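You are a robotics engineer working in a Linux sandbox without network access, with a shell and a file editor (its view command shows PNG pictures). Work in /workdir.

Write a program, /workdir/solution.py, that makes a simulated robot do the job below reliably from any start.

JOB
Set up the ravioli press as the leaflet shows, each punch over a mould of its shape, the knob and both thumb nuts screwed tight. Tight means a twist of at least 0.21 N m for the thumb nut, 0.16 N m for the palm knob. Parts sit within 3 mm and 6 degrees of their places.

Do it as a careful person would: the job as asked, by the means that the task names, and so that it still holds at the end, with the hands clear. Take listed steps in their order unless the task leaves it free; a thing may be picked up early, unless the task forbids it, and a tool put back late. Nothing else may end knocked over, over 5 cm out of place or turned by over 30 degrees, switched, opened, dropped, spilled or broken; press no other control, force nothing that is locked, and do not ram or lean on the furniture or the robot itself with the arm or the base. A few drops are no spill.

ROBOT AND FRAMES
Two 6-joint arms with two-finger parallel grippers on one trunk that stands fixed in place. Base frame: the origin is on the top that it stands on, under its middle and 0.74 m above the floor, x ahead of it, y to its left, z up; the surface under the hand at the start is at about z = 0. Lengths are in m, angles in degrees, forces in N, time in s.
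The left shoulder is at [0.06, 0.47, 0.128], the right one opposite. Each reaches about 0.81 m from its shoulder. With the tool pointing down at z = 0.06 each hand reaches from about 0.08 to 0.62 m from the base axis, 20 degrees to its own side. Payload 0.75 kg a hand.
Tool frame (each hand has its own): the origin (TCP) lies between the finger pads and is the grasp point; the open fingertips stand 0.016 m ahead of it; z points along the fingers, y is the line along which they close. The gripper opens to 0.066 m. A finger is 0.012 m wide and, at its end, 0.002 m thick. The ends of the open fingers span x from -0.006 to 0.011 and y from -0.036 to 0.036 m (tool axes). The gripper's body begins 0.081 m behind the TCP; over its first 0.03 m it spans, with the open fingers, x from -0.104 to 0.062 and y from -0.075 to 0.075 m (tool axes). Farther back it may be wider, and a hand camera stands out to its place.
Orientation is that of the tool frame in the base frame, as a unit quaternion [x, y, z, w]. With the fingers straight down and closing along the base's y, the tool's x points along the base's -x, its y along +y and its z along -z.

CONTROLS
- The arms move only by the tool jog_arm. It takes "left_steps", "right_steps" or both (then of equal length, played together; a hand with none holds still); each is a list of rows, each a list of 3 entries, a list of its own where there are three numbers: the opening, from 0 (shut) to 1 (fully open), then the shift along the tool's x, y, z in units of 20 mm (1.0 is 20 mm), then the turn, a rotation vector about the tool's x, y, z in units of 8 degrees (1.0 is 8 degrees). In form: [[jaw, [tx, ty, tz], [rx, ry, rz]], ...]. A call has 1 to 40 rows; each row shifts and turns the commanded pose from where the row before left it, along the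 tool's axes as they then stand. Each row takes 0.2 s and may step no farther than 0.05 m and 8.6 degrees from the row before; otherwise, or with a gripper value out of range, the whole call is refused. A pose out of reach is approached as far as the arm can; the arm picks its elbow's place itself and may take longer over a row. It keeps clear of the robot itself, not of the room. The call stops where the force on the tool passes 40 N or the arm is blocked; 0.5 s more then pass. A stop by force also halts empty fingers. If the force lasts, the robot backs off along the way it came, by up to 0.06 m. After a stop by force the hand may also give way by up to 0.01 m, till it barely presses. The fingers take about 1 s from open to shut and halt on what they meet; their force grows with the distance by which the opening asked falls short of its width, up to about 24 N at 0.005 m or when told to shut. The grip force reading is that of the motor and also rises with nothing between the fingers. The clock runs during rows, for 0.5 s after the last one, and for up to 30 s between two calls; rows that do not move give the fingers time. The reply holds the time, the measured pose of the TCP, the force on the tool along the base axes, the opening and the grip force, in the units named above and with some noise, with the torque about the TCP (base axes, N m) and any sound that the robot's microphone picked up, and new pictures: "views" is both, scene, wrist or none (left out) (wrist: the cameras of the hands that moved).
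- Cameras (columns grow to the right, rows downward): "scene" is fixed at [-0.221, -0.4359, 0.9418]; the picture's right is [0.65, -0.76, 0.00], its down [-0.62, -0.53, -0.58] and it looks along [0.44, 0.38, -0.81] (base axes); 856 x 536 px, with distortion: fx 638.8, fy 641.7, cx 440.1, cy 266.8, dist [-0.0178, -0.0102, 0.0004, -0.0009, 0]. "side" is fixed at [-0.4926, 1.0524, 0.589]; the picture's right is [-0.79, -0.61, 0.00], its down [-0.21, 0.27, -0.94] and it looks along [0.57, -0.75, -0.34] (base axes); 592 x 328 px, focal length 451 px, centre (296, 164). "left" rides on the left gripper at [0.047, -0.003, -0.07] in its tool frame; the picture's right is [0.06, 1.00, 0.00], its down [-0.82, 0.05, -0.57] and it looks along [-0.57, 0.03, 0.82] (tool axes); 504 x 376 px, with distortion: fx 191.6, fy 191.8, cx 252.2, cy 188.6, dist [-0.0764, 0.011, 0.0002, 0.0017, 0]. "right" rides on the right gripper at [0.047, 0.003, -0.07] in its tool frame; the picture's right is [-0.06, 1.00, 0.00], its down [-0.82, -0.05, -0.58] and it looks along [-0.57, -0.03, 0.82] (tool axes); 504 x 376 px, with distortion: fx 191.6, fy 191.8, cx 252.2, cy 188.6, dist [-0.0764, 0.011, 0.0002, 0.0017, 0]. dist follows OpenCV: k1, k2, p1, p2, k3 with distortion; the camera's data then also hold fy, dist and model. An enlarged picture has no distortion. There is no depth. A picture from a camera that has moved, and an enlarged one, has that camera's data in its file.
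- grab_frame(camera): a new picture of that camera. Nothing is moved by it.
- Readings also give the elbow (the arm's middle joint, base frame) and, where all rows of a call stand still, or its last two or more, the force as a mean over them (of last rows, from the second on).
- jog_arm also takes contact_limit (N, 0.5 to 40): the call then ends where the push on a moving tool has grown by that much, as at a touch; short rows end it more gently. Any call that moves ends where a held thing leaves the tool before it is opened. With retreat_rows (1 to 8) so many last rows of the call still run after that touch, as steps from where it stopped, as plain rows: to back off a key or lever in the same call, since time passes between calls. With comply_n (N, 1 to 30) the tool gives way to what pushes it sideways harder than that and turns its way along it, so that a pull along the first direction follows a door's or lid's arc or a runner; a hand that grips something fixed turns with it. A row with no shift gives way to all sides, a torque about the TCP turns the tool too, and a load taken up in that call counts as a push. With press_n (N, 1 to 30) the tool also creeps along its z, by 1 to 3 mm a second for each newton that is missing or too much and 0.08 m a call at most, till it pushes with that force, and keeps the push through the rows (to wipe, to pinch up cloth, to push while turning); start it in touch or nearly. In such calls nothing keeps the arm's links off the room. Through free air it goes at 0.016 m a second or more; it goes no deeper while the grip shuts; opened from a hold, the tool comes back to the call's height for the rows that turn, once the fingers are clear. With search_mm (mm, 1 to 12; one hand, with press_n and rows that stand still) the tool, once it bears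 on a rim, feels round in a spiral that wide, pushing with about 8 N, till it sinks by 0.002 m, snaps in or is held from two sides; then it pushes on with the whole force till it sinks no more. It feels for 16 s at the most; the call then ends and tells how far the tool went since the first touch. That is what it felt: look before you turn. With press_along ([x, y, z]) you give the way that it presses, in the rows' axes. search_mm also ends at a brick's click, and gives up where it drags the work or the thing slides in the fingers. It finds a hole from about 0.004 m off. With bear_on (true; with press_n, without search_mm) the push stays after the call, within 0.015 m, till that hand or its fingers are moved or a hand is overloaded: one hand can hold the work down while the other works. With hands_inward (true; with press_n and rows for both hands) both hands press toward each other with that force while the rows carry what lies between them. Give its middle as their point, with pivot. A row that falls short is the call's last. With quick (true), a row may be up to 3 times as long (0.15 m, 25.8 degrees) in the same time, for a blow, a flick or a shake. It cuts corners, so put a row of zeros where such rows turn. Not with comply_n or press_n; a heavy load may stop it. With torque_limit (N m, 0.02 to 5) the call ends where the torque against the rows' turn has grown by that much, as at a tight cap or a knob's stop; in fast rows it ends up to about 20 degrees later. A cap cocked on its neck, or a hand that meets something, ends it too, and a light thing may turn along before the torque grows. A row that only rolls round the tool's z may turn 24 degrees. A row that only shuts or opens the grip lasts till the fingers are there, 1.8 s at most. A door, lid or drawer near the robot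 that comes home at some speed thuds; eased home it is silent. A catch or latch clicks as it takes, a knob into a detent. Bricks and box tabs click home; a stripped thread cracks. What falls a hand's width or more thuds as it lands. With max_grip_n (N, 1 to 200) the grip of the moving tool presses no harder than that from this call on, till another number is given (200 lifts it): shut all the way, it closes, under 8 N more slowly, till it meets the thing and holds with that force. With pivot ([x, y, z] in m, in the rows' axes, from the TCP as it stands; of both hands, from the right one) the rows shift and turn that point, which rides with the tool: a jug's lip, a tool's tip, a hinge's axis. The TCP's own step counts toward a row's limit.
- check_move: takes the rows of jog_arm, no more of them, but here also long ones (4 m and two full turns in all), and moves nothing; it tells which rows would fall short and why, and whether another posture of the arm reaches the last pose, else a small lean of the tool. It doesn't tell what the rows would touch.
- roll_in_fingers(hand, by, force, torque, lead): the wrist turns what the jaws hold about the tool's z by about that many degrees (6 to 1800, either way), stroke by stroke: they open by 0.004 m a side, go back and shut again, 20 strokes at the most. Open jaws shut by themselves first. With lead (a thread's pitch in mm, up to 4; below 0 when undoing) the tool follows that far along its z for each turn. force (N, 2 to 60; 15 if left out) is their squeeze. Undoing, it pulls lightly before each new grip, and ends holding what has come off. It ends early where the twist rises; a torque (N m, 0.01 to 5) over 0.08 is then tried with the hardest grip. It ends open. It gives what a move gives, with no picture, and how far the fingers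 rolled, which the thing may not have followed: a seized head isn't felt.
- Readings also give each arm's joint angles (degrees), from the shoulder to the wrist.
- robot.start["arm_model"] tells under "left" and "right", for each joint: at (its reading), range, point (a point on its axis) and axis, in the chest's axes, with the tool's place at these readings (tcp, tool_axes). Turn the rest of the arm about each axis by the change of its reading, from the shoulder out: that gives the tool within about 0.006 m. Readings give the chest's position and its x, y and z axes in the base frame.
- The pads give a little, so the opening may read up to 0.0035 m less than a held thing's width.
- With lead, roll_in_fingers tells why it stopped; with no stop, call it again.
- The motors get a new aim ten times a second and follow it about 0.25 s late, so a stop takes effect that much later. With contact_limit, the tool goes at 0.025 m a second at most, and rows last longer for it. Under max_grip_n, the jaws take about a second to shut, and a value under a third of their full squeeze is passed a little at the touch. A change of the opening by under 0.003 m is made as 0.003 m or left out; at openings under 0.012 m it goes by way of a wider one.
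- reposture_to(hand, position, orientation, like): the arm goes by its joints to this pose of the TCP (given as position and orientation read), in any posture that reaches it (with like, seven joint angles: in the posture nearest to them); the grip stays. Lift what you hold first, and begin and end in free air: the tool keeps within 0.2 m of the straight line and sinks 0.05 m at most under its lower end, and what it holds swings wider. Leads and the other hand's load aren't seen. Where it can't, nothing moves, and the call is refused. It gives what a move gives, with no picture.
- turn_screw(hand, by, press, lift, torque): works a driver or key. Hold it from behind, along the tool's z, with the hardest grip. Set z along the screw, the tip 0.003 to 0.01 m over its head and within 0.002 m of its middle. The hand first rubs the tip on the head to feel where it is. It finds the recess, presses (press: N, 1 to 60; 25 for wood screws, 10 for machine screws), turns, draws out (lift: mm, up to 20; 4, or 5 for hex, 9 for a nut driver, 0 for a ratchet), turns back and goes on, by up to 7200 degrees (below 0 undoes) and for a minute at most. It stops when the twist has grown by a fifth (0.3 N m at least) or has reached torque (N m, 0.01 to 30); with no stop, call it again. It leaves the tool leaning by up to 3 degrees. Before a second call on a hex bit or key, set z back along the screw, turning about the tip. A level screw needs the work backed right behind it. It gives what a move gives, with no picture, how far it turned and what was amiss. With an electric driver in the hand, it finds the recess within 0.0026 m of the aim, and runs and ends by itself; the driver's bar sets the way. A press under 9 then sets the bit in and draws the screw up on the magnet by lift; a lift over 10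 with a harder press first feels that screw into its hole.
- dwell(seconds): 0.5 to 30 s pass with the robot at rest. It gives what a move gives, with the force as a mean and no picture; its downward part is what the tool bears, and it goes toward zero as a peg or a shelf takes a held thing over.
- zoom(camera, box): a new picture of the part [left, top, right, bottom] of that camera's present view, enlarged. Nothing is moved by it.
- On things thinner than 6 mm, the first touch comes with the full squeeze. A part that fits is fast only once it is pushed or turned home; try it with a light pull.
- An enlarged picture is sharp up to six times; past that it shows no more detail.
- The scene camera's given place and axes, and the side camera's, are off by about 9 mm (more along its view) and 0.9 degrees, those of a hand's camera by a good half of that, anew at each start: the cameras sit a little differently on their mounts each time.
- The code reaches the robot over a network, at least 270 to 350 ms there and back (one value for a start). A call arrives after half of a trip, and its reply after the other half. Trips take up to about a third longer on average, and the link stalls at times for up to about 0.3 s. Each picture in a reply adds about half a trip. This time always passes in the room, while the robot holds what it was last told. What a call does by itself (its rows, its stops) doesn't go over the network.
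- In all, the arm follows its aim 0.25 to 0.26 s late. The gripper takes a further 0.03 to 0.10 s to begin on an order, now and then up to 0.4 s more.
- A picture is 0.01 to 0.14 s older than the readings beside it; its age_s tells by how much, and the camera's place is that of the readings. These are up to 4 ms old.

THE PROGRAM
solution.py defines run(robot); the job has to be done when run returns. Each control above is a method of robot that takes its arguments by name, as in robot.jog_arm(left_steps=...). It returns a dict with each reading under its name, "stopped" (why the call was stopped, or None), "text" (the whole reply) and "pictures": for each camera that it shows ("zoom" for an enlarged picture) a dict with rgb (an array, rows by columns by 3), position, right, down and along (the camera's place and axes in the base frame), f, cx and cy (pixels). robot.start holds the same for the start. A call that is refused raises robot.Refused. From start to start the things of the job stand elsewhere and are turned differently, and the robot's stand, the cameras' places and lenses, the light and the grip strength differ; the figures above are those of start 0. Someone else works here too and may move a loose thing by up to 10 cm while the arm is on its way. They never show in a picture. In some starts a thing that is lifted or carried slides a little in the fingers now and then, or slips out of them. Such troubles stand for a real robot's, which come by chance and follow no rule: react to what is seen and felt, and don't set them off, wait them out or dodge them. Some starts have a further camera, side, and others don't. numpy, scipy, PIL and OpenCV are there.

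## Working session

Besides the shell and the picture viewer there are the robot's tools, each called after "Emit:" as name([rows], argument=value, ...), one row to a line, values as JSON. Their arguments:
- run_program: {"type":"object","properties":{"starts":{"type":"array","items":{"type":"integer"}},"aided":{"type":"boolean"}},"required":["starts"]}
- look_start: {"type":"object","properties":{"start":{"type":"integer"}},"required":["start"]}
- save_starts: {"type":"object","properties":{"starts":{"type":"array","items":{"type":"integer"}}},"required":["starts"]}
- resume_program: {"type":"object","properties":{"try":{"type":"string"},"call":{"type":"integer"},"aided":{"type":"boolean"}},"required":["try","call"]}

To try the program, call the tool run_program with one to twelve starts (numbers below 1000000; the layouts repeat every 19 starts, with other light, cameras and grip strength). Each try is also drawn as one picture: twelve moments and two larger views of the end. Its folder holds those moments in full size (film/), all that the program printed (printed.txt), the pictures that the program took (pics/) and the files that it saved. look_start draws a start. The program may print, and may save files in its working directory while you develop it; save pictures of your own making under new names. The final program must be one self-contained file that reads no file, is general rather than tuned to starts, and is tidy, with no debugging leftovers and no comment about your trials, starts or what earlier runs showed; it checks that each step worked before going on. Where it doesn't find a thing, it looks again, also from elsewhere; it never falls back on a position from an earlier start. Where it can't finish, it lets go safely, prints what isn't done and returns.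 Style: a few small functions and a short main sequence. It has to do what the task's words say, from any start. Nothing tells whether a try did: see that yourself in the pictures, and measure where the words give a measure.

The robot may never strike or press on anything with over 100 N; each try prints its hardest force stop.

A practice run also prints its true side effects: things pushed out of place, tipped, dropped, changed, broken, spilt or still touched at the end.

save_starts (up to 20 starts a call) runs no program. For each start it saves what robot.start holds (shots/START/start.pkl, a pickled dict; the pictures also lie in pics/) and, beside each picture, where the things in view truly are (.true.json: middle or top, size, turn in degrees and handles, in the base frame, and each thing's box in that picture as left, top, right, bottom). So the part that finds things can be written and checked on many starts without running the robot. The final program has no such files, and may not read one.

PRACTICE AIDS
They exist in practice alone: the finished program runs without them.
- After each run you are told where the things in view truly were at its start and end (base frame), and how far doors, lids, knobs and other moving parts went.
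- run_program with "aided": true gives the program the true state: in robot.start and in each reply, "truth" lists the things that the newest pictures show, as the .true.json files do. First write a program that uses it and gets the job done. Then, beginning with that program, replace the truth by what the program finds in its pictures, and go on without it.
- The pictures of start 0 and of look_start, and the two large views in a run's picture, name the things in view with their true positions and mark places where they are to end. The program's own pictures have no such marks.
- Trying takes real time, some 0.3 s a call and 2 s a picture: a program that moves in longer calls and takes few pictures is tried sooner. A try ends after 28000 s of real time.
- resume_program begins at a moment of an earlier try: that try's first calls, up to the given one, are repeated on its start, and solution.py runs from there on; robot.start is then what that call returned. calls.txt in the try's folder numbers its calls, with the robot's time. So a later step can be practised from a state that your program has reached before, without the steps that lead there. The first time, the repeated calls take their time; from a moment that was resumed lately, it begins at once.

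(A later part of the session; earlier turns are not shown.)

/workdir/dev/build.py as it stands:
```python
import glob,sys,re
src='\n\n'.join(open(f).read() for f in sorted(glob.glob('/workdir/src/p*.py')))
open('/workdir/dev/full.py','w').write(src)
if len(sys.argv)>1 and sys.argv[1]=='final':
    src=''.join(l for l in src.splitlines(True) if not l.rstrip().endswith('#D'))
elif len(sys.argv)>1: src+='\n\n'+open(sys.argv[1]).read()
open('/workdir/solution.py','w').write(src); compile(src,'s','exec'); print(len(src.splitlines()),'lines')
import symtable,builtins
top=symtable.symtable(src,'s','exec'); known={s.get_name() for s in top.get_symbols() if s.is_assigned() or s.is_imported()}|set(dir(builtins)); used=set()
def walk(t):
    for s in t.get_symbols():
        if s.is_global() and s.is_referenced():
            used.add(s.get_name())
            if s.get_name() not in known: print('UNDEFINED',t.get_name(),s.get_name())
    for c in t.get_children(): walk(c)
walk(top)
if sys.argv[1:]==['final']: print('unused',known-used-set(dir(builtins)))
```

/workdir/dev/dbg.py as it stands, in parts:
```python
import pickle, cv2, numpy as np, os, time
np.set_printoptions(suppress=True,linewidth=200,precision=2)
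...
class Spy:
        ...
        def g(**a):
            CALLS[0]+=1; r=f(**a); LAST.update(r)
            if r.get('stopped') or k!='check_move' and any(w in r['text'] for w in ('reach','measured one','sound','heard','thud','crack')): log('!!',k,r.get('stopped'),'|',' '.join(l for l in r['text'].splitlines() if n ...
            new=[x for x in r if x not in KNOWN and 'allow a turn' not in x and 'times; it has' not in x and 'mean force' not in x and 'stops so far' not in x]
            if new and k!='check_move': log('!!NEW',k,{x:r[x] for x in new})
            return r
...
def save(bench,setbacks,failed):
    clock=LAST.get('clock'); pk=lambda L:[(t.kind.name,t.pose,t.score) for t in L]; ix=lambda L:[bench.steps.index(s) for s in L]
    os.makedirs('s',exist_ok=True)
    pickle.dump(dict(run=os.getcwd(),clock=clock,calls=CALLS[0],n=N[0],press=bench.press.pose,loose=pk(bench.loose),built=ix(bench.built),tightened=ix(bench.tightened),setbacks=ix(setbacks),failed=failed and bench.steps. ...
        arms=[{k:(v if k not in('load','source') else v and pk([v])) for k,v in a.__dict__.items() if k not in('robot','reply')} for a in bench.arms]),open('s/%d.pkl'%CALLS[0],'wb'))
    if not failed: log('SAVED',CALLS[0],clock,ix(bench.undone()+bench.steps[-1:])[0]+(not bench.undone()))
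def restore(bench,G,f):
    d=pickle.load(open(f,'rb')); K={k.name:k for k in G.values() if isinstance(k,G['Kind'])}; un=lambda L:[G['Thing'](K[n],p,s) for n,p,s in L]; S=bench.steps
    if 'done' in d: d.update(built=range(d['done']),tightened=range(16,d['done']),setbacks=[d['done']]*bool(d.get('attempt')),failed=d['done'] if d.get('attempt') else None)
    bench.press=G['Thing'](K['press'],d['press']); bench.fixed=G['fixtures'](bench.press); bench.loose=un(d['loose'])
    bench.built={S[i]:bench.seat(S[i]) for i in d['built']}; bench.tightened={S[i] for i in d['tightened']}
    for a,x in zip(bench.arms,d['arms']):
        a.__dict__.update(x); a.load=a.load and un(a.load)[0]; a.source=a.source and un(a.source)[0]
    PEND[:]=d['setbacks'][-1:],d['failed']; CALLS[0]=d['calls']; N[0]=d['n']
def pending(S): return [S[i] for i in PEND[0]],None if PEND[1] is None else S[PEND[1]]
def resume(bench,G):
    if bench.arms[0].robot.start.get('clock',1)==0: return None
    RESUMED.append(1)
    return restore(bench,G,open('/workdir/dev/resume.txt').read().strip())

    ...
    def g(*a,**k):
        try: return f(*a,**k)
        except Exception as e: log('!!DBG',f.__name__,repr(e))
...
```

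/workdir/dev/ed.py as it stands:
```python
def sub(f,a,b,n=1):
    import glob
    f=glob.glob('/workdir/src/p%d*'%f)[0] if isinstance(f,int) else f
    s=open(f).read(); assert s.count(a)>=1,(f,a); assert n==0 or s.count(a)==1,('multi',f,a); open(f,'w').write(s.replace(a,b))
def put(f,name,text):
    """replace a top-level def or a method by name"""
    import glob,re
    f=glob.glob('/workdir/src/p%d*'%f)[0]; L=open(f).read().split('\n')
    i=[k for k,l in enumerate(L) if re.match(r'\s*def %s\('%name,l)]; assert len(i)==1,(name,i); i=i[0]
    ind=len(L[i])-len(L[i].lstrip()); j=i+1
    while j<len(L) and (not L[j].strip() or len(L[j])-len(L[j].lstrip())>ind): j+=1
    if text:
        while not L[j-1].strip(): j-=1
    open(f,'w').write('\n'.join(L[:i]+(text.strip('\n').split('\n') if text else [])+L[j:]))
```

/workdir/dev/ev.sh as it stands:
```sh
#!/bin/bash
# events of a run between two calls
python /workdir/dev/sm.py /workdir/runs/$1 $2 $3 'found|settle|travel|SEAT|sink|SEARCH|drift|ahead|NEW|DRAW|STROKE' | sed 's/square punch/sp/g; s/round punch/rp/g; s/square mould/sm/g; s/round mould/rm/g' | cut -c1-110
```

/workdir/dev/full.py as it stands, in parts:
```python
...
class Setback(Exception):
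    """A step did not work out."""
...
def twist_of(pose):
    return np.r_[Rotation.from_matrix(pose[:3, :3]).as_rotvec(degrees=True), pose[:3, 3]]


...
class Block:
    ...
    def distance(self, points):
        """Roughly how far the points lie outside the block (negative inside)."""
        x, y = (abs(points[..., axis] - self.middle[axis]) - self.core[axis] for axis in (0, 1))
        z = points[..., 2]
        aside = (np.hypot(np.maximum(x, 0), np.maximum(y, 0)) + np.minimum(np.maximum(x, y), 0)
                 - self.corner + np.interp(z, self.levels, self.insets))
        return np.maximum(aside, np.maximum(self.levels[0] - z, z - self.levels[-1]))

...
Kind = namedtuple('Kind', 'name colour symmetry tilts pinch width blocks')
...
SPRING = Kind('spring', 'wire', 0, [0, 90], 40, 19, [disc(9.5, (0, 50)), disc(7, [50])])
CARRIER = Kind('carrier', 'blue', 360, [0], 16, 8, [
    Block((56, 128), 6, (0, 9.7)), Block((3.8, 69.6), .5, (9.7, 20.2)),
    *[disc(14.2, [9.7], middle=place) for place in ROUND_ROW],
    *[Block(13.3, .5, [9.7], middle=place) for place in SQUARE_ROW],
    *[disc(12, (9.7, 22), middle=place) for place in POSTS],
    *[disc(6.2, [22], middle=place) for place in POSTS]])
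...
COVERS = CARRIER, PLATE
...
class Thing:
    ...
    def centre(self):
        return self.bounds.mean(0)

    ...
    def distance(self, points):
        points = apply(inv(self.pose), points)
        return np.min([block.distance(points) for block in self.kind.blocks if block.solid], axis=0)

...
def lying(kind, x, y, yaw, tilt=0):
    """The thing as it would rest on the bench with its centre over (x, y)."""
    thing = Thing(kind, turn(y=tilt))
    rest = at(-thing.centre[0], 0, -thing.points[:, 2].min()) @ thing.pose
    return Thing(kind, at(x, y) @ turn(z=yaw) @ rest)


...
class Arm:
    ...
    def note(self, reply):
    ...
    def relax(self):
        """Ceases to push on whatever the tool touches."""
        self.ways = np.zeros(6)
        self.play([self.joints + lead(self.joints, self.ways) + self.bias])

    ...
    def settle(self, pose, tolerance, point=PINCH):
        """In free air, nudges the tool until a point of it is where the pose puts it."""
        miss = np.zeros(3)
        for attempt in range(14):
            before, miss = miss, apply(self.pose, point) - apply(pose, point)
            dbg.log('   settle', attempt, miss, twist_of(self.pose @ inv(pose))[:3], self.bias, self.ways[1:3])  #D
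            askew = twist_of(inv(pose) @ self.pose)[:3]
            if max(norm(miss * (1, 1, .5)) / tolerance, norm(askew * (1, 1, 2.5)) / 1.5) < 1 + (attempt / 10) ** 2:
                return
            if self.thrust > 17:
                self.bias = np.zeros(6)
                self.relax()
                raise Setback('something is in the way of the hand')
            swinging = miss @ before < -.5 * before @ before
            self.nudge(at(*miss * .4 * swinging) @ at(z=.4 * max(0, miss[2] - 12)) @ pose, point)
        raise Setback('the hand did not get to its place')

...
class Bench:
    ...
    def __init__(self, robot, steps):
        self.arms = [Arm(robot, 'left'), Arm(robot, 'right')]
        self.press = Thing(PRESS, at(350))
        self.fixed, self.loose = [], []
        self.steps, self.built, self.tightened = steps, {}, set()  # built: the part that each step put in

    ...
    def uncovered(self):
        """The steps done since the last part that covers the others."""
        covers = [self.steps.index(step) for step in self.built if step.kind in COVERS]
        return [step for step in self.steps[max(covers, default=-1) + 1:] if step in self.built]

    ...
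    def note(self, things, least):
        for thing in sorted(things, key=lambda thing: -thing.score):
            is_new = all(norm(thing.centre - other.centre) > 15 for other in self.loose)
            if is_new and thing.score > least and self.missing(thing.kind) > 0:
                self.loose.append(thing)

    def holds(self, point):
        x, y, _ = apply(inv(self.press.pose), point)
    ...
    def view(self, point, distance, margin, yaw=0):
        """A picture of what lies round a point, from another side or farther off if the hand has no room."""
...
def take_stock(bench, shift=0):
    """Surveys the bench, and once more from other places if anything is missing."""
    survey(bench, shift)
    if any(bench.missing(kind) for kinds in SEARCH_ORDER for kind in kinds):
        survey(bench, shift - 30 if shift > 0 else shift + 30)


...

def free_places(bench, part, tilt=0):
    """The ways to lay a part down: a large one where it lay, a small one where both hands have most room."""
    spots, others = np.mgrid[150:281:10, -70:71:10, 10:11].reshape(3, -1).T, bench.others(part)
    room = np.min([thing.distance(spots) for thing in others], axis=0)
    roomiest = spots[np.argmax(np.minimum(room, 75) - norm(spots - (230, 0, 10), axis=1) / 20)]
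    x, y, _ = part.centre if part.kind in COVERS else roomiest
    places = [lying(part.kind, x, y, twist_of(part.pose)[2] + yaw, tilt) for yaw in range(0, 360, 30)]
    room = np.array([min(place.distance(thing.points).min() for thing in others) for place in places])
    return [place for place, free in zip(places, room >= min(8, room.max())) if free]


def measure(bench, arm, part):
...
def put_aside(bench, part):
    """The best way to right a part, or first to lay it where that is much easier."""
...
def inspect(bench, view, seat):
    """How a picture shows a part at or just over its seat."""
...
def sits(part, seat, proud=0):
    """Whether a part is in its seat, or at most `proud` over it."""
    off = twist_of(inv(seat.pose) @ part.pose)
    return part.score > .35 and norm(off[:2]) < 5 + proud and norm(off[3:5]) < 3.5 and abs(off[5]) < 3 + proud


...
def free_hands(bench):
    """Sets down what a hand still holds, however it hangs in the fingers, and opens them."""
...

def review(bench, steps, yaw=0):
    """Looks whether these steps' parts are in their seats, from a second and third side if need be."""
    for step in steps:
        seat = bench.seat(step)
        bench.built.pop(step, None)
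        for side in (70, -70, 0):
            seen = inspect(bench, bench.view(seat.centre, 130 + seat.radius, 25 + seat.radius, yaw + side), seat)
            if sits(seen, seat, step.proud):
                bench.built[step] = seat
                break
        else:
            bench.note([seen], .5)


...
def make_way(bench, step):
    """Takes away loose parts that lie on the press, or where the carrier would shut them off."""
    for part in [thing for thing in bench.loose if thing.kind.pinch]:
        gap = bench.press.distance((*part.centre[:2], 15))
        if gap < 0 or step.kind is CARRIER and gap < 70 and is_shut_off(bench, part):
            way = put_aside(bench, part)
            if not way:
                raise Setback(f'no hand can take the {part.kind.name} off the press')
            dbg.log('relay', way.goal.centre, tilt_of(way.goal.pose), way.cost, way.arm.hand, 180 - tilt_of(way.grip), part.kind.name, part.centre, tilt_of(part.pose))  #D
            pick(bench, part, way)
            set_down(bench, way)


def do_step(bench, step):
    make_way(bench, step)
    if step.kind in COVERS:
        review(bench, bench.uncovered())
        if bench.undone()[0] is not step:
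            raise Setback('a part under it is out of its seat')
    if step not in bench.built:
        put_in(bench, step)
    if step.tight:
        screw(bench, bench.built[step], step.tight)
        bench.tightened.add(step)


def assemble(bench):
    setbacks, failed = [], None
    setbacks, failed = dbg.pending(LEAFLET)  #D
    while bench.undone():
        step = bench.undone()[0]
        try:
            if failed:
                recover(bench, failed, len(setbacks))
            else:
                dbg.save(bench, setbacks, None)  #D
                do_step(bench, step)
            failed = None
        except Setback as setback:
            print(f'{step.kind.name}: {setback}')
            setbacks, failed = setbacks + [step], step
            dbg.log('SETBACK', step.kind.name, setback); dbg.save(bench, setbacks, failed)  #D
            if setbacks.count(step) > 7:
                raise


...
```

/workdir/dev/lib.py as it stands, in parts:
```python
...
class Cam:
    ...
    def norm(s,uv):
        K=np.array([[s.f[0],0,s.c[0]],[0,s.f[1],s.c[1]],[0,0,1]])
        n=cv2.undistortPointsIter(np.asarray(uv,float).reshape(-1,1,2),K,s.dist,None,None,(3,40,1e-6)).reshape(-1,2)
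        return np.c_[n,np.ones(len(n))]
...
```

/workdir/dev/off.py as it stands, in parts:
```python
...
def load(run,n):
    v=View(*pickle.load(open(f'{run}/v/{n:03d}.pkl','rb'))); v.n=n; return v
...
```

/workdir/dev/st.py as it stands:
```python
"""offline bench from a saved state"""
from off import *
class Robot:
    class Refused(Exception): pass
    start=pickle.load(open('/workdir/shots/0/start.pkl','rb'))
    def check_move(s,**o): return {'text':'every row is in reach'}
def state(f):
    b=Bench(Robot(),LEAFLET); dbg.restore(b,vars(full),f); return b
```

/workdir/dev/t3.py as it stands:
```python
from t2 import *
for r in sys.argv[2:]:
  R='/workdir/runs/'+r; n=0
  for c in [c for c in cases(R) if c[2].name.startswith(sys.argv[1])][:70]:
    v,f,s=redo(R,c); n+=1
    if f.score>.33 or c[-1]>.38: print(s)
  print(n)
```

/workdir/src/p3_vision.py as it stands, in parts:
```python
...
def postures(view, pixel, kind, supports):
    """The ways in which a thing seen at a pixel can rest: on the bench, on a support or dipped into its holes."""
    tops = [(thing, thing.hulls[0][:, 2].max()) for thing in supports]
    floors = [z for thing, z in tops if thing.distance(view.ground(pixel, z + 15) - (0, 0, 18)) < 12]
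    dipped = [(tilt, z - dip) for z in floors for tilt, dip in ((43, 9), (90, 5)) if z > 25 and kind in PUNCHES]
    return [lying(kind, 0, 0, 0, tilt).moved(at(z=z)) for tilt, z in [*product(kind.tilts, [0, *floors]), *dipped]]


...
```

```bash
cd /workdir; python dev/sm.py runs/036_start236 | cut -c1-900 | head -8; grep SETBACK runs/036_start236/log.txt | head -3 | cut -c1-80; bash dev/ev.sh 036_start236 547 1150 | head -60
```

```text
runs/036_start236  S.14/.34 t0 xy.8 z-.0 S.12/.18 t0 xy.9 z4.0 S.14/.31 t0 xy.3 z-.0 S.93/.98 t0 xy.9 z-.7 S.88/.95 t0 xy.5 z-.8 S.94/.97 t0 xy.8 z-.9 S.85/.95 t2 xy.8 z-.1 S.90/.94 t0 xy.5 z-.7 S.87/.94 t1 xy1.2 z-.8
#6@758 plan(0.00 r 0) m.55 S.62/.54 t0 xy.6 z-3.0
#7@788 plan(-) RELAY m.36 plan(-) RELAY m.48 plan(0.00 l 0) m.50 S.72/.49 t0 xy.5 z-3.0
#8@882 RELAY m.95 l.88 RELAY m.72 l.95 S.95/.97 t0 xy.6 z-.9 S.95/.95 t0 xy.3 z-1.1 S.95/.97 t1 xy.7 z-1.0 S.83/.97 t0 xy.5 z-.5 S.90/.94 t0 xy.5 z-.6 S.90/.94 t1 xy1.2 z-.8 S.78/.54 t0 xy.7 z.0 S.72/.56 t0 xy.8 z-3.0 plan(2.80 l 12) m.88 **996:carrier something is in the way of the hand** S.33/-.00 t0 xy2.1 z.7 S.34/.00 t0 xy3.1 z-.4 S.28/.00 t0 xy.3 z-1.8 S.91/.98 t0 xy.6 z-.7 S.96/.97 t1 xy.4 z-.9 S.94/.97 t0 xy.5 z-1.1 S.82/.97 t0 xy.5 z-.6 S.86/.96 t0 xy.6 z-1.0 S.87/.96 t0 xy1.1 z-1.1 S.74/.51 t0 xy.4 z-.0 S.73/.55 t0 xy.9 z-3.0
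#8@1105 S.95/.98 t0 xy.5 z-.7 S.91/.95 t0 xy.4 z-1.1 S.95/.97 t0 xy.7 z-.9 S.81/.97 t0 xy.5 z-.5 S.90/.95 t0 xy.3 z-.5 S.91/.93 t1 xy1.1 z-1.0 S.82/.53 t0 xy.4 z.0 S.71/.60 t0 xy1.0 z-.0 plan(7.60 l 8) m.84 **1174:carrier stopped in row 28 (left hand): the held thing left t** S.26/.30 t0 xy.7 z.2 S.31/.28 t0 xy3.1 z-4.1 S.24/.30 t0 xy2.3 z1.0 S.65/.61 t0 xy.7 z-.8 S.27/.08 t0 xy.7 z1.1 S.29/.15 t1 xy.1 z2.8 S.23/.09 t0 xy1.2 z.1 S.20/.08 t0 xy.2 z-.5 S.25/.10 t0 xy.7 z2.7 S.25/.09 t0 xy.9 z-.6 S.13/.04 t0 xy.3 z1.2 S.15/.05 t0 xy1.1 z1.4 S.13/.03 t0 xy.7 z.9 S.25/.26 t0 xy.7 z-.7 S.20/.12 t0 xy.4 z.8 S.24/.16 t0 xy.7 z.1 S.74/.83 t0 xy.7 z-.8 S.77/.48 t0 xy1.0 z.0 S.70/.57 t0 xy.5 z-.0
#1@1376 **1376:round mould no hand can take the carrier off the press** S.31/.21 t0 xy.3 z-.2 S.25/.09 t0 xy.4 z2.0 S.25/.10 t0 xy.6 z.5 S.61/.62 t0 xy.9 z-.4 S.77/.82 t0 xy1.3 z-1.8 S.73/.51 t0 xy.8 z-.0 S.74/.63 t0 xy.8 z-3.0
#1@1538 **1538:round mould no hand can take the carrier off the press** S.28/.14 t0 xy.7 z-1.2 S.27/.13 t0 xy1.2 z.5 S.27/.09 t1 xy1.3 z.3 S.63/.61 t0 xy.5 z-.6 S.74/.81 t0 xy1.2 z-1.4 S.76/.53 t0 xy1.1 z.0 S.78/.59 t0 xy.8 z-3.0
#1@1695 **1695:round mould no hand can take the carrier off the press** S.34/.16 t0 xy.2 z.0 S.21/.11 t1 xy.7 z2.2 S.26/.08 t0 xy.4 z1.7 S.66/.61 t0 xy.5 z-.5 S.74/.79 t0 xy1.5 z-1.0 S.68/.48 t0 xy1.1 z.0 S.82/.62 t0 xy.7 z-3.0
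[996 1126s] SETBACK carrier something is in the way of the hand
[1174 1351s] SETBACK carrier stopped in row 28 (left hand): the held thing left 
[1376 1559s] SETBACK round mould no hand can take the carrier off the press
758 SAVED 758 1261.70 6
758 plan spring [158.2 -130.5 25.0 ] 0.00 ((0.00), 'right', 0)
761 measure 0.55 157 [1.0 0.4 -0.0 ] 0.00
767 grip 18.00 [0.1 -0.7 -0.2 -0.1 -0.8 0.3]
788 SAVED 788 1316.60 7
788 plan spring [447.4 27.2 31.5 ] 90.00 False
788 relay [250.0 -20.0 9.5] 90.00 45.89 left 90.00 spring
793 measure 0.36 160 [1.0 -1.1 -0.0 ] 90.00
800 grip 49.60 [0.3 -0.1 0.1 0.0 0.1 -0.5]
817 down 161 0.55 [2.5 -0.2 -0.0 ] 90.07
817 plan spring [253.2 -21.0 10.3] 90.07 False
817 relay [250.0 -20.0 25.0] 0.00 23.09 right 50.00 spring
820 measure 0.48 162 [0.8 0.6 -0.0 ] 90.07
829 grip 18.00 [0.1 0.1 -0.2 0.3 -0.4 0.4]
847 down 163 0.69 [0.5 -2.1 -0.7] 0.00
847 plan spring [250.5 -21.6 25.0 ] 0.00 ((0.00), 'left', 0)
852 measure 0.50 164 [-0.1 -0.1 0.0 ] 0.00
860 grip 18.00 [0.1 -0.3 -0.0 -0.0 -0.8 -1.4]
882 SAVED 882 1540.30 8
882 relay [250.0 -20.0 19.0] 0.00 0.71 right 8.00 sp [479.4 -53.2 19.2] 0.08
887 measure 0.95 167 [1.6 -0.0 -0.2 ] 0.24
895 grip 35.00 [0.0 -0.4 -0.3 1.1 -0.1 2.5]
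900 load 168 0.88 [0.2 0.4 0.1 -0.1 -0.3 -0.2] 35.00
910 down 169 0.95 [-0.3 -0.4 0.3 ] 0.63
910 relay [150.0 -30.0 18.8] 0.00 1.43 left 12.00 knob [477.6 36.5 18.8] 0.82
915 measure 0.72 170 [1.2 -0.7 -0.6] 0.15
922 grip 42.50 [0.2 -0.8 0.0 -2.7 -0.6 -3.9]
927 load 171 0.95 [-0.1 0.2 -0.0 0.4 0.7 0.2] 42.50
939 down 172 0.96 [0.3 1.1 -1.1] 0.41
979 plan carrier [145.5 236.4 9.7] 0.21 ((2.80), 'left', 12)
984 measure 0.88 181 [-0.4 0.5 0.5] 0.22
996 SETBACK carrier something is in the way of the hand
1105 SAVED 1105 1960.30 8
```

```bash
cd /workdir && python dev/sm.py runs/036_start236 984 996 found | cut -c1-90; python dev/sm.py runs/036_start236 1150 1174 'found|SEAT|NEW' | cut -c1-110; grep -h found runs/036_start236/log.txt | grep -o "carrier[^;]*;" | tr '\n' ' '; ls runs/036_start236/d | grep -E "measure" | tail -2; grep SEAT runs/036_start236/log.txt | awk -F'[[ ]' '$2>1174' | head -3
```

```text
984 measure 0.88 181 [-0.4 0.5 0.5] 0.22
984 settle 0 [-0.3 -2.9 15.0] [-0.8 0.2 -0.3] [0.0 0.0 0.0 -0.0 -0.0 0.0] [1.0 1.0]
985 settle 1 [0.2 -1.7 1.3] [-0.3 0.0 0.0] [0.1 -0.2 0.0 0.2 0.2 -0.1] [1.0 1.0]
986 sink 4.75 0 [-0.1 -0.7 4.2] [-0.2 0.1 0.0 ] 4.30
987 sink -1 0 [-0.1 -0.2 -1.8] [-0.2 -0.1 0.2] 1.70
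988 settle 0 [0.1 -0.3 3.2] [-0.1 -0.2 0.6] [0.1 -0.2 0.0 0.2 0.2 -0.1] [0.0 0.0]
989 settle 1 [0.1 -2.5 0.9] [-1.2 -0.4 0.4] [0.2 -0.2 0.1 0.1 0.3 0.1] [0.0 1.0]
990 settle 2 [0.1 -2.3 0.9] [-1.4 -0.4 -0.1] [0.2 -0.2 0.2 0.2 0.3 0.2] [0.0 1.0]
991 settle 3 [0.2 -2.3 0.8] [-0.7 -0.2 -0.2] [0.2 -0.1 0.3 0.3 0.4 0.1] [1.0 -1.0]
992 settle 4 [0.2 -2.2 0.9] [-0.6 -0.1 0.2] [0.3 0.2 0.3 0.4 0.6 0.0] [1.0 1.0]
993 settle 5 [0.2 -2.0 0.9] [-0.5 -0.2 0.2] [0.3 0.1 0.5 0.5 0.6 0.1] [1.0 1.0]
994 settle 6 [0.2 -1.9 0.9] [-0.6 -0.1 0.1] [0.4 0.1 0.7 0.5 0.6 0.2] [1.0 1.0]
995 settle 7 [0.1 -1.9 0.8] [-0.6 -0.1 0.1] [0.4 0.2 0.8 0.6 0.7 0.1] [1.0 1.0]
996 SETBACK carrier something is in the way of the hand
1152 plan carrier [146.2 237.4 10.1 ] 0.36 ((7.60), 'left', 8)
1155 travel left 900 165.00 0.00 [145.3 238.5 62.5] [-68.2 5.0 120.3 -3.0 59.7 164.3]
1158 measure 0.84 217 [-1.3 0.2 0.2] 0.72
1158 settle 0 [1.6 -4.8 13.2 ] [-0.9 0.2 0.5] [0.0 0.0 0.0 0.0 0.0 0.0] [1.0 1.0]
1159 settle 1 [0.7 -2.9 0.4 ] [-0.7 0.0 0.1 ] [0.5 -0.7 0.2 -0.1 0.5 0.5] [1.0 1.0]
1160 settle 2 [0.4 -0.8 -0.7] [-0.1 -0.2 0.5] [0.3 -0.8 0.2 0.1 0.8 0.4] [1.0 1.0]
1161 sink 3.14 0 [0.5 -0.4 3.4] [0.1 -0.1 0.2] 4.30
1162 sink -1 0 [-0.5 -0.2 -1.2] [-0.9 -0.2 -0.1] 3.70
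1163 settle 0 [-0.3 -0.7 3.8] [-1.0 -0.2 0.4] [0.3 -0.8 0.2 0.1 0.8 0.4] [0.0 0.0]
1164 settle 1 [0.1 -2.0 1.1] [-0.6 -0.0 -0.1] [0.3 -0.8 0.3 0.1 0.8 0.5] [1.0 -1.0]
1165 settle 2 [0.6 -1.7 0.6] [-0.2 -0.3 -0.0] [0.3 -0.6 0.3 0.2 0.9 0.3] [1.0 1.0]
1166 settle 3 [0.6 -1.6 0.6 ] [-0.3 -0.3 -0.0 ] [0.4 -0.8 0.6 0.1 0.8 0.6] [1.0 1.0]
1167 settle 4 [0.7 -1.4 0.1 ] [-0.5 -0.1 0.1] [0.5 -0.8 0.6 0.0 0.9 0.7] [1.0 1.0]
1168 settle 5 [0.7 -1.4 0.1] [-0.6 -0.0 0.1] [0.4 -0.8 0.7 0.1 1.1 0.6 ] [1.0 1.0]
1169 settle 6 [0.7 -1.3 0.2] [-0.5 -0.3 0.1] [0.3 -0.7 0.7 0.2 1.3 0.5] [1.0 1.0]
1170 settle 7 [0.3 -0.7 0.4] [-0.5 -0.1 -0.1] [0.3 -0.7 0.7 0.1 1.4 0.6] [1.0 1.0]
1171 grip 7.70 [0.1 0.3 0.1 -0.4 0.3 -0.2]
1173 travel left 900 171.51 0.00 [379.9 3.1 171.5] [-54.9 55.5 21.7 -4.1 94.3 38.5]
1174 !! jog_arm stopped in row 28 (left hand): the held thing left the tool; the commanded pose is now the mea
1174 SETBACK carrier stopped in row 28 (left hand): the held thing left the tool; the commanded pose is now th
carrier [145. 236.  10.] t0 0.88; carrier [145. 236.  10.] t0 0.88; carrier [146. 237.  10.] t0 0.90; carrier [402.  17.  38.] t1 0.76; carrier [402.  17.  38.] t1 0.76; carrier [402.  17.  40.] t2 0.69; carrier [402.  17.  40.] t2 0.69; carrier [401.  18.  43.] t0 0.89; carrier [401.  18.  43.] t0 0.89; carrier [402.  17.  42.] t0 0.89; carrier [402.  17.  42.] t0 0.89; carrier [402.  15.  35.] t3 0.67; carrier [402.  15.  35.] t3 0.67; carrier [404.  17.  33.] t4 0.65; carrier [404.  17.  33.] t4 0.65; carrier [402.  17.  39.] t2 0.77; carrier [402.  17.  39.] t2 0.77; carrier [401.  18.  43.] t0 0.88; carrier [401.  18.  43.] t0 0.88; 181_measure.jpg
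217_measure.jpg
[1180 1358s] SEAT 218 carrier 0.26 [ 0.03  0.    0.18 -0.18 -0.65  0.22] 0.30
[1183 1361s] SEAT 219 carrier 0.31 [-0.    0.02 -0.08  2.95 -0.87 -4.06] 0.28
[1186 1364s] SEAT 220 carrier 0.24 [-0.02  0.02 -0.45  0.82  2.17  1.02] 0.30
```

```bash
cd /workdir && python - <<'E'
import sys; sys.path.insert(0,'/workdir/dev')
from ed import *
sub(2,"Kind('carrier', 'blue', 360, [0], 16, 8","Kind('carrier', 'blue', 360, [0], 16.7, 8")
sub(4,"""            if self.thrust > 17:
                self.bias = np.zeros(6)
                self.relax()
                raise Setback('something is in the way of the hand')
""","""            if self.thrust > 10 and norm(miss) < 3:  # it rests on something, but near enough
                return self.relax()
            if self.thrust > 17:
                self.relax()
                break
""")
sub(4,'"""In free air, nudges the tool until','"""Nudges the tool until')
sub(3,"""    dipped = [(tilt""","""    floors += [z + 11 for z in floors if kind in COVERS]  # on the moulds or the punches
    dipped = [(tilt""")
sub(5,"""        self.fixed, self.loose = [], []
""","""        self.fixed, self.loose, self.first_seen = [], [], {}
""")
sub(5,"""                self.loose.append(thing)
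""","""                self.loose.append(thing)
                self.first_seen.setdefault(thing.kind, thing)
""")
put(6,'free_places','''
def free_places(bench, part, tilt=0):
    """The ways to lay a part down: a large one where it lay at first, a small one where both hands have room."""
    spots, others = np.mgrid[150:281:10, -70:71:10, 10:11].reshape(3, -1).T, bench.others(part)
    room = np.min([thing.distance(spots) for thing in others], axis=0)
    x, y, _ = spots[np.argmax(np.minimum(room, 75) - norm(spots - (230, 0, 10), axis=1) / 20)]
    heading, x, y = twist_of(bench.first_seen[part.kind].pose)[2:5] if part.kind in COVERS else (0, x, y)
    places = [lying(part.kind, x, y, heading + yaw, tilt) for yaw in range(0, 360, 30)]
    room = np.array([min(place.distance(thing.points).min() for thing in others) for place in places])
    return [place for place, free in zip(places, room >= min(8, room.max())) if free]
''')
put(7,'review','''
def review(bench, count, yaw=0):
    """Looks which parts of the first `count` steps are in their seats, from the top down to one that covers the rest."""
    for step in bench.steps[:count][::-1]:
        if step not in (bench.built if step.kind in COVERS else bench.tightened):
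            check_seat(bench, step, yaw)
        if step.kind in COVERS and step in bench.built:
            break
''')
sub(7,'def review(','''def check_seat(bench, step, yaw):
    """Notes whether a step's part is in its seat, looking from a second and third side if need be."""
    seat = bench.seat(step)
    bench.built.pop(step, None)
    for side in (70, -70, 0):
        seen = inspect(bench, bench.view(seat.centre, 130 + seat.radius, 25 + seat.radius, yaw + side), seat)
        if sits(seen, seat, step.proud):
            bench.built[step] = seat
            return
    bench.note([seen], .5)


def review(''')
put(7,'recover','''
def recover(bench, setbacks):
    """Finds out how things stand after a setback, each time from somewhat other places."""
    free_hands(bench)
    bench.loose, shift = [], 12 * (len(setbacks) % 5) * (-1) ** len(setbacks)
    review(bench, max(map(bench.steps.index, setbacks)) + 1, shift)
    take_stock(bench, shift)
''')
sub(7,"review(bench, bench.uncovered())","review(bench, bench.steps.index(step))")
sub(7,"recover(bench, failed, len(setbacks))","recover(bench, setbacks)")
sub('/workdir/dev/dbg.py',"loose=pk(bench.loose),","loose=pk(bench.loose),first=pk(bench.first_seen.values()),")
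sub('/workdir/dev/dbg.py',"    bench.built={S","    bench.first_seen={t.kind:t for t in un(d.get('first') or pickle.load(open(min(glob.glob(os.path.dirname(f)+'/*.pkl'),key=lambda g:int(g.split('/')[-1][:-4])),'rb'))['loose'])}\n    bench.built={S")
sub('/workdir/dev/dbg.py',"import pickle,","import glob, pickle,")
sub('/workdir/dev/dbg.py',"d['setbacks'][-1:]","sorted(set(d['setbacks']))")
E
python dev/build.py; cd dev; python t3.py carrier 036_start236 | tail -12; cat > z.py <<'E'
from st import *
b=state('/workdir/runs/036_start236/s/1695.pkl'); p=[t for t in b.loose if t.kind is CARRIER][0]
w=put_aside(b,p); print(p.centre,w.cost,w.goal.centre,w.arm.hand)
E
python z.py
```

```text
1408 linesTraceback (most recent call last):
  File "/workdir/dev/t3.py", line 5, in <module>
    v,f,s=redo(R,c); n+=1
          ~~~~^^^^^
  File "/workdir/dev/t2.py", line 12, in redo
    n,s,k,p,t,sc,*old=c; b=state(R+'/s/%d.pkl'%s); b.loose=[x for x in b.loose if norm(x.centre-p)>25 or x.kind in SUPPORTS and x.kind is not k]
                           ~~~~~^^^^^^^^^^^^^^^^^
  File "/workdir/dev/st.py", line 8, in state
    b=Bench(Robot(),LEAFLET); dbg.restore(b,vars(full),f); return b
                              ~~~~~~~~~~~^^^^^^^^^^^^^^^^
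  File "/workdir/dev/dbg.py", line 52, in restore
    bench.first_seen={t.kind:t for t in un(d.get('first') or pickle.load(open(min(glob.glob(os.path.dirname(f)+'/*.pkl'),key=lambda g:int(g.split('/')[-1][:-4])),'rb'))['loose'])}
                      ^^^^^^^^
TypeError: unhashable type: 'list'
Traceback (most recent call last):
  File "/workdir/dev/z.py", line 2, in <module>
    b=state('/workdir/runs/036_start236/s/1695.pkl'); p=[t for t in b.loose if t.kind is CARRIER][0]
  File "/workdir/dev/st.py", line 8, in state
    b=Bench(Robot(),LEAFLET); dbg.restore(b,vars(full),f); return b
                              ~~~~~~~~~~~^^^^^^^^^^^^^^^^
  File "/workdir/dev/dbg.py", line 52, in restore
    bench.first_seen={t.kind:t for t in un(d.get('first') or pickle.load(open(min(glob.glob(os.path.dirname(f)+'/*.pkl'),key=lambda g:int(g.split('/')[-1][:-4])),'rb'))['loose'])}
                      ^^^^^^^^
TypeError: unhashable type: 'list'
```

```bash
cd /workdir && sed -i 's/first_seen.setdefault(thing.kind, /first_seen.setdefault(thing.kind.name, /; s/first_seen\[part.kind\]/first_seen[part.kind.name]/' src/p*.py && sed -i 's/{t.kind:t for t in un/{t.kind.name:t for t in un/' dev/dbg.py && python dev/build.py; cd dev; python t3.py carrier 036_start236 | tail -12; python z.py; python mock.py /workdir/runs/023_start115/s/70.pkl | tail -2
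```

```text
1408 lines
tart236 253 carrier [405.  15.  33.] t3 0.58 | t1 0.76 -> [402.  18.  43.] t0 0.86 1s
tart236 335 carrier [405.  16.  34.] t3 0.60 | t0 0.89 -> [401.  18.  44.] t0 0.89 1s
tart236 377 carrier [401.  18.  33.] t3 0.59 | t0 0.89 -> [401.  18.  43.] t0 0.88 1s
tart236 417 carrier [402.  18.  33.] t3 0.55 | t3 0.67 -> [401.  18.  43.] t0 0.87 1s
tart236 500 carrier [404.  14.  33.] t2 0.60 | t2 0.77 -> [402.  18.  44.] t0 0.88 1s
tart236 541 carrier [405.  15.  34.] t3 0.57 | t0 0.88 -> [401.  18.  43.] t0 0.89 1s
6
[400.99  17.84  43.38] 1.1811926054298771 [145.45 236.42  11.  ] left
The press is set up.
calls 835 clock 1222.6999999999946
```

```bash
cd /workdir && python - <<'E'
import sys; sys.path.insert(0,'/workdir/dev')
from ed import *
sub(7,"for part in [thing for thing in bench.loose if thing.kind.pinch]:","for part in sorted((thing for thing in bench.loose if thing.kind.pinch), key=lambda thing: -thing.centre[2]):")
E
python dev/build.py; head -2 runs/036_start236/calls.txt; sed -n 1172,1176p runs/036_start236/calls.txt; tail -1 runs/036_start236/calls.txt; echo /workdir/runs/036_start236/s/1174.pkl > dev/resume.txt; python -c "
import pickle; print(pickle.load(open('/workdir/runs/036_start236/s/1174.pkl','rb'))['clock'])"
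```

```text
1408 lines
1 0.2 s check_move
2 3.9 s jog_arm
1172 2102.1 s jog_arm
1173 2102.5 s check_move
1174 2109.4 s jog_arm
1175 2110.9 s jog_arm
1176 2113.1 s jog_arm
2471 4375.0 s jog_arm
2109.4
```

Emit:
resume_program(try="036_start236", call=1174)

```text
start 236: the program ran to its end; ended at 3926 s after 894 calls; force stops 0; side effects: none; picture: runs/037_start236/film.png
truly, at the start (base frame, m): round mould middle [0.478, -0.133, 0.01], turned 122.0 degrees; round punch middle [0.336, -0.291, 0.019], turned 109.0 degrees; round mould middle [0.134, -0.348, 0.01], turned 72.0 degrees; round punch middle [0.097, -0.242, 0.019], turned 113.0 degrees; round mould middle [0.325, -0.399, 0.01], turned 54.0 degrees; round punch middle [0.544, -0.294, 0.019], turned 110.0 degrees; square mould middle [0.34, -0.206, 0.01], turned 30.0 degrees; square punch middle [0.548, -0.363, 0.019], turned -150.0 degrees; square mould middle [0.254, -0.201, 0.01], turned -38.0 degrees; square punch middle [0.48, -0.059, 0.019], turned -44.0 degrees; square mould middle [0.247, -0.315, 0.01], turned -73.0 degrees; square punch middle [0.517, -0.463, 0.019], turned -96.0 degrees; punch carrier middle [0.149, 0.234, 0.011], turned 133.0 degrees; top plate middle [0.53, 0.326, 0.019], turned -157.0 degrees; coil spring middle [0.157, -0.132, 0.025], turned 95.0 degrees; coil spring middle [0.495, 0.097, 0.025], turned -130.0 degrees
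truly, at the end (base frame, m): round mould middle [0.411, -0.062, 0.022], turned 138.0 degrees; round punch middle [0.411, 0.0, 0.075], turned 110.0 degrees; round mould middle [0.411, 0.062, 0.022], turned -95.0 degrees; round punch middle [0.411, 0.062, 0.075], turned 70.0 degrees; round mould middle [0.411, 0.0, 0.022], turned 84.0 degrees; round punch middle [0.411, -0.062, 0.075], turned 126.0 degrees; square mould middle [0.349, 0.062, 0.022], turned 90.0 degrees; square punch middle [0.35, 0.062, 0.075], turned -89.0 degrees; square mould middle [0.349, 0.0, 0.022], turned 0.0 degrees; square punch middle [0.349, -0.062, 0.075], turned -90.0 degrees; square mould middle [0.349, -0.062, 0.022], turned -1.0 degrees; square punch middle [0.349, 0.0, 0.075], turned -89.0 degrees; punch carrier middle [0.38, 0.0, 0.083], turned -90.0 degrees; top plate middle [0.38, 0.0, 0.113], turned 90.0 degrees; coil spring middle [0.38, -0.113, 0.047], turned 62.0 degrees; coil spring middle [0.38, 0.113, 0.047], turned -85.0 degrees
The press is set up.
```

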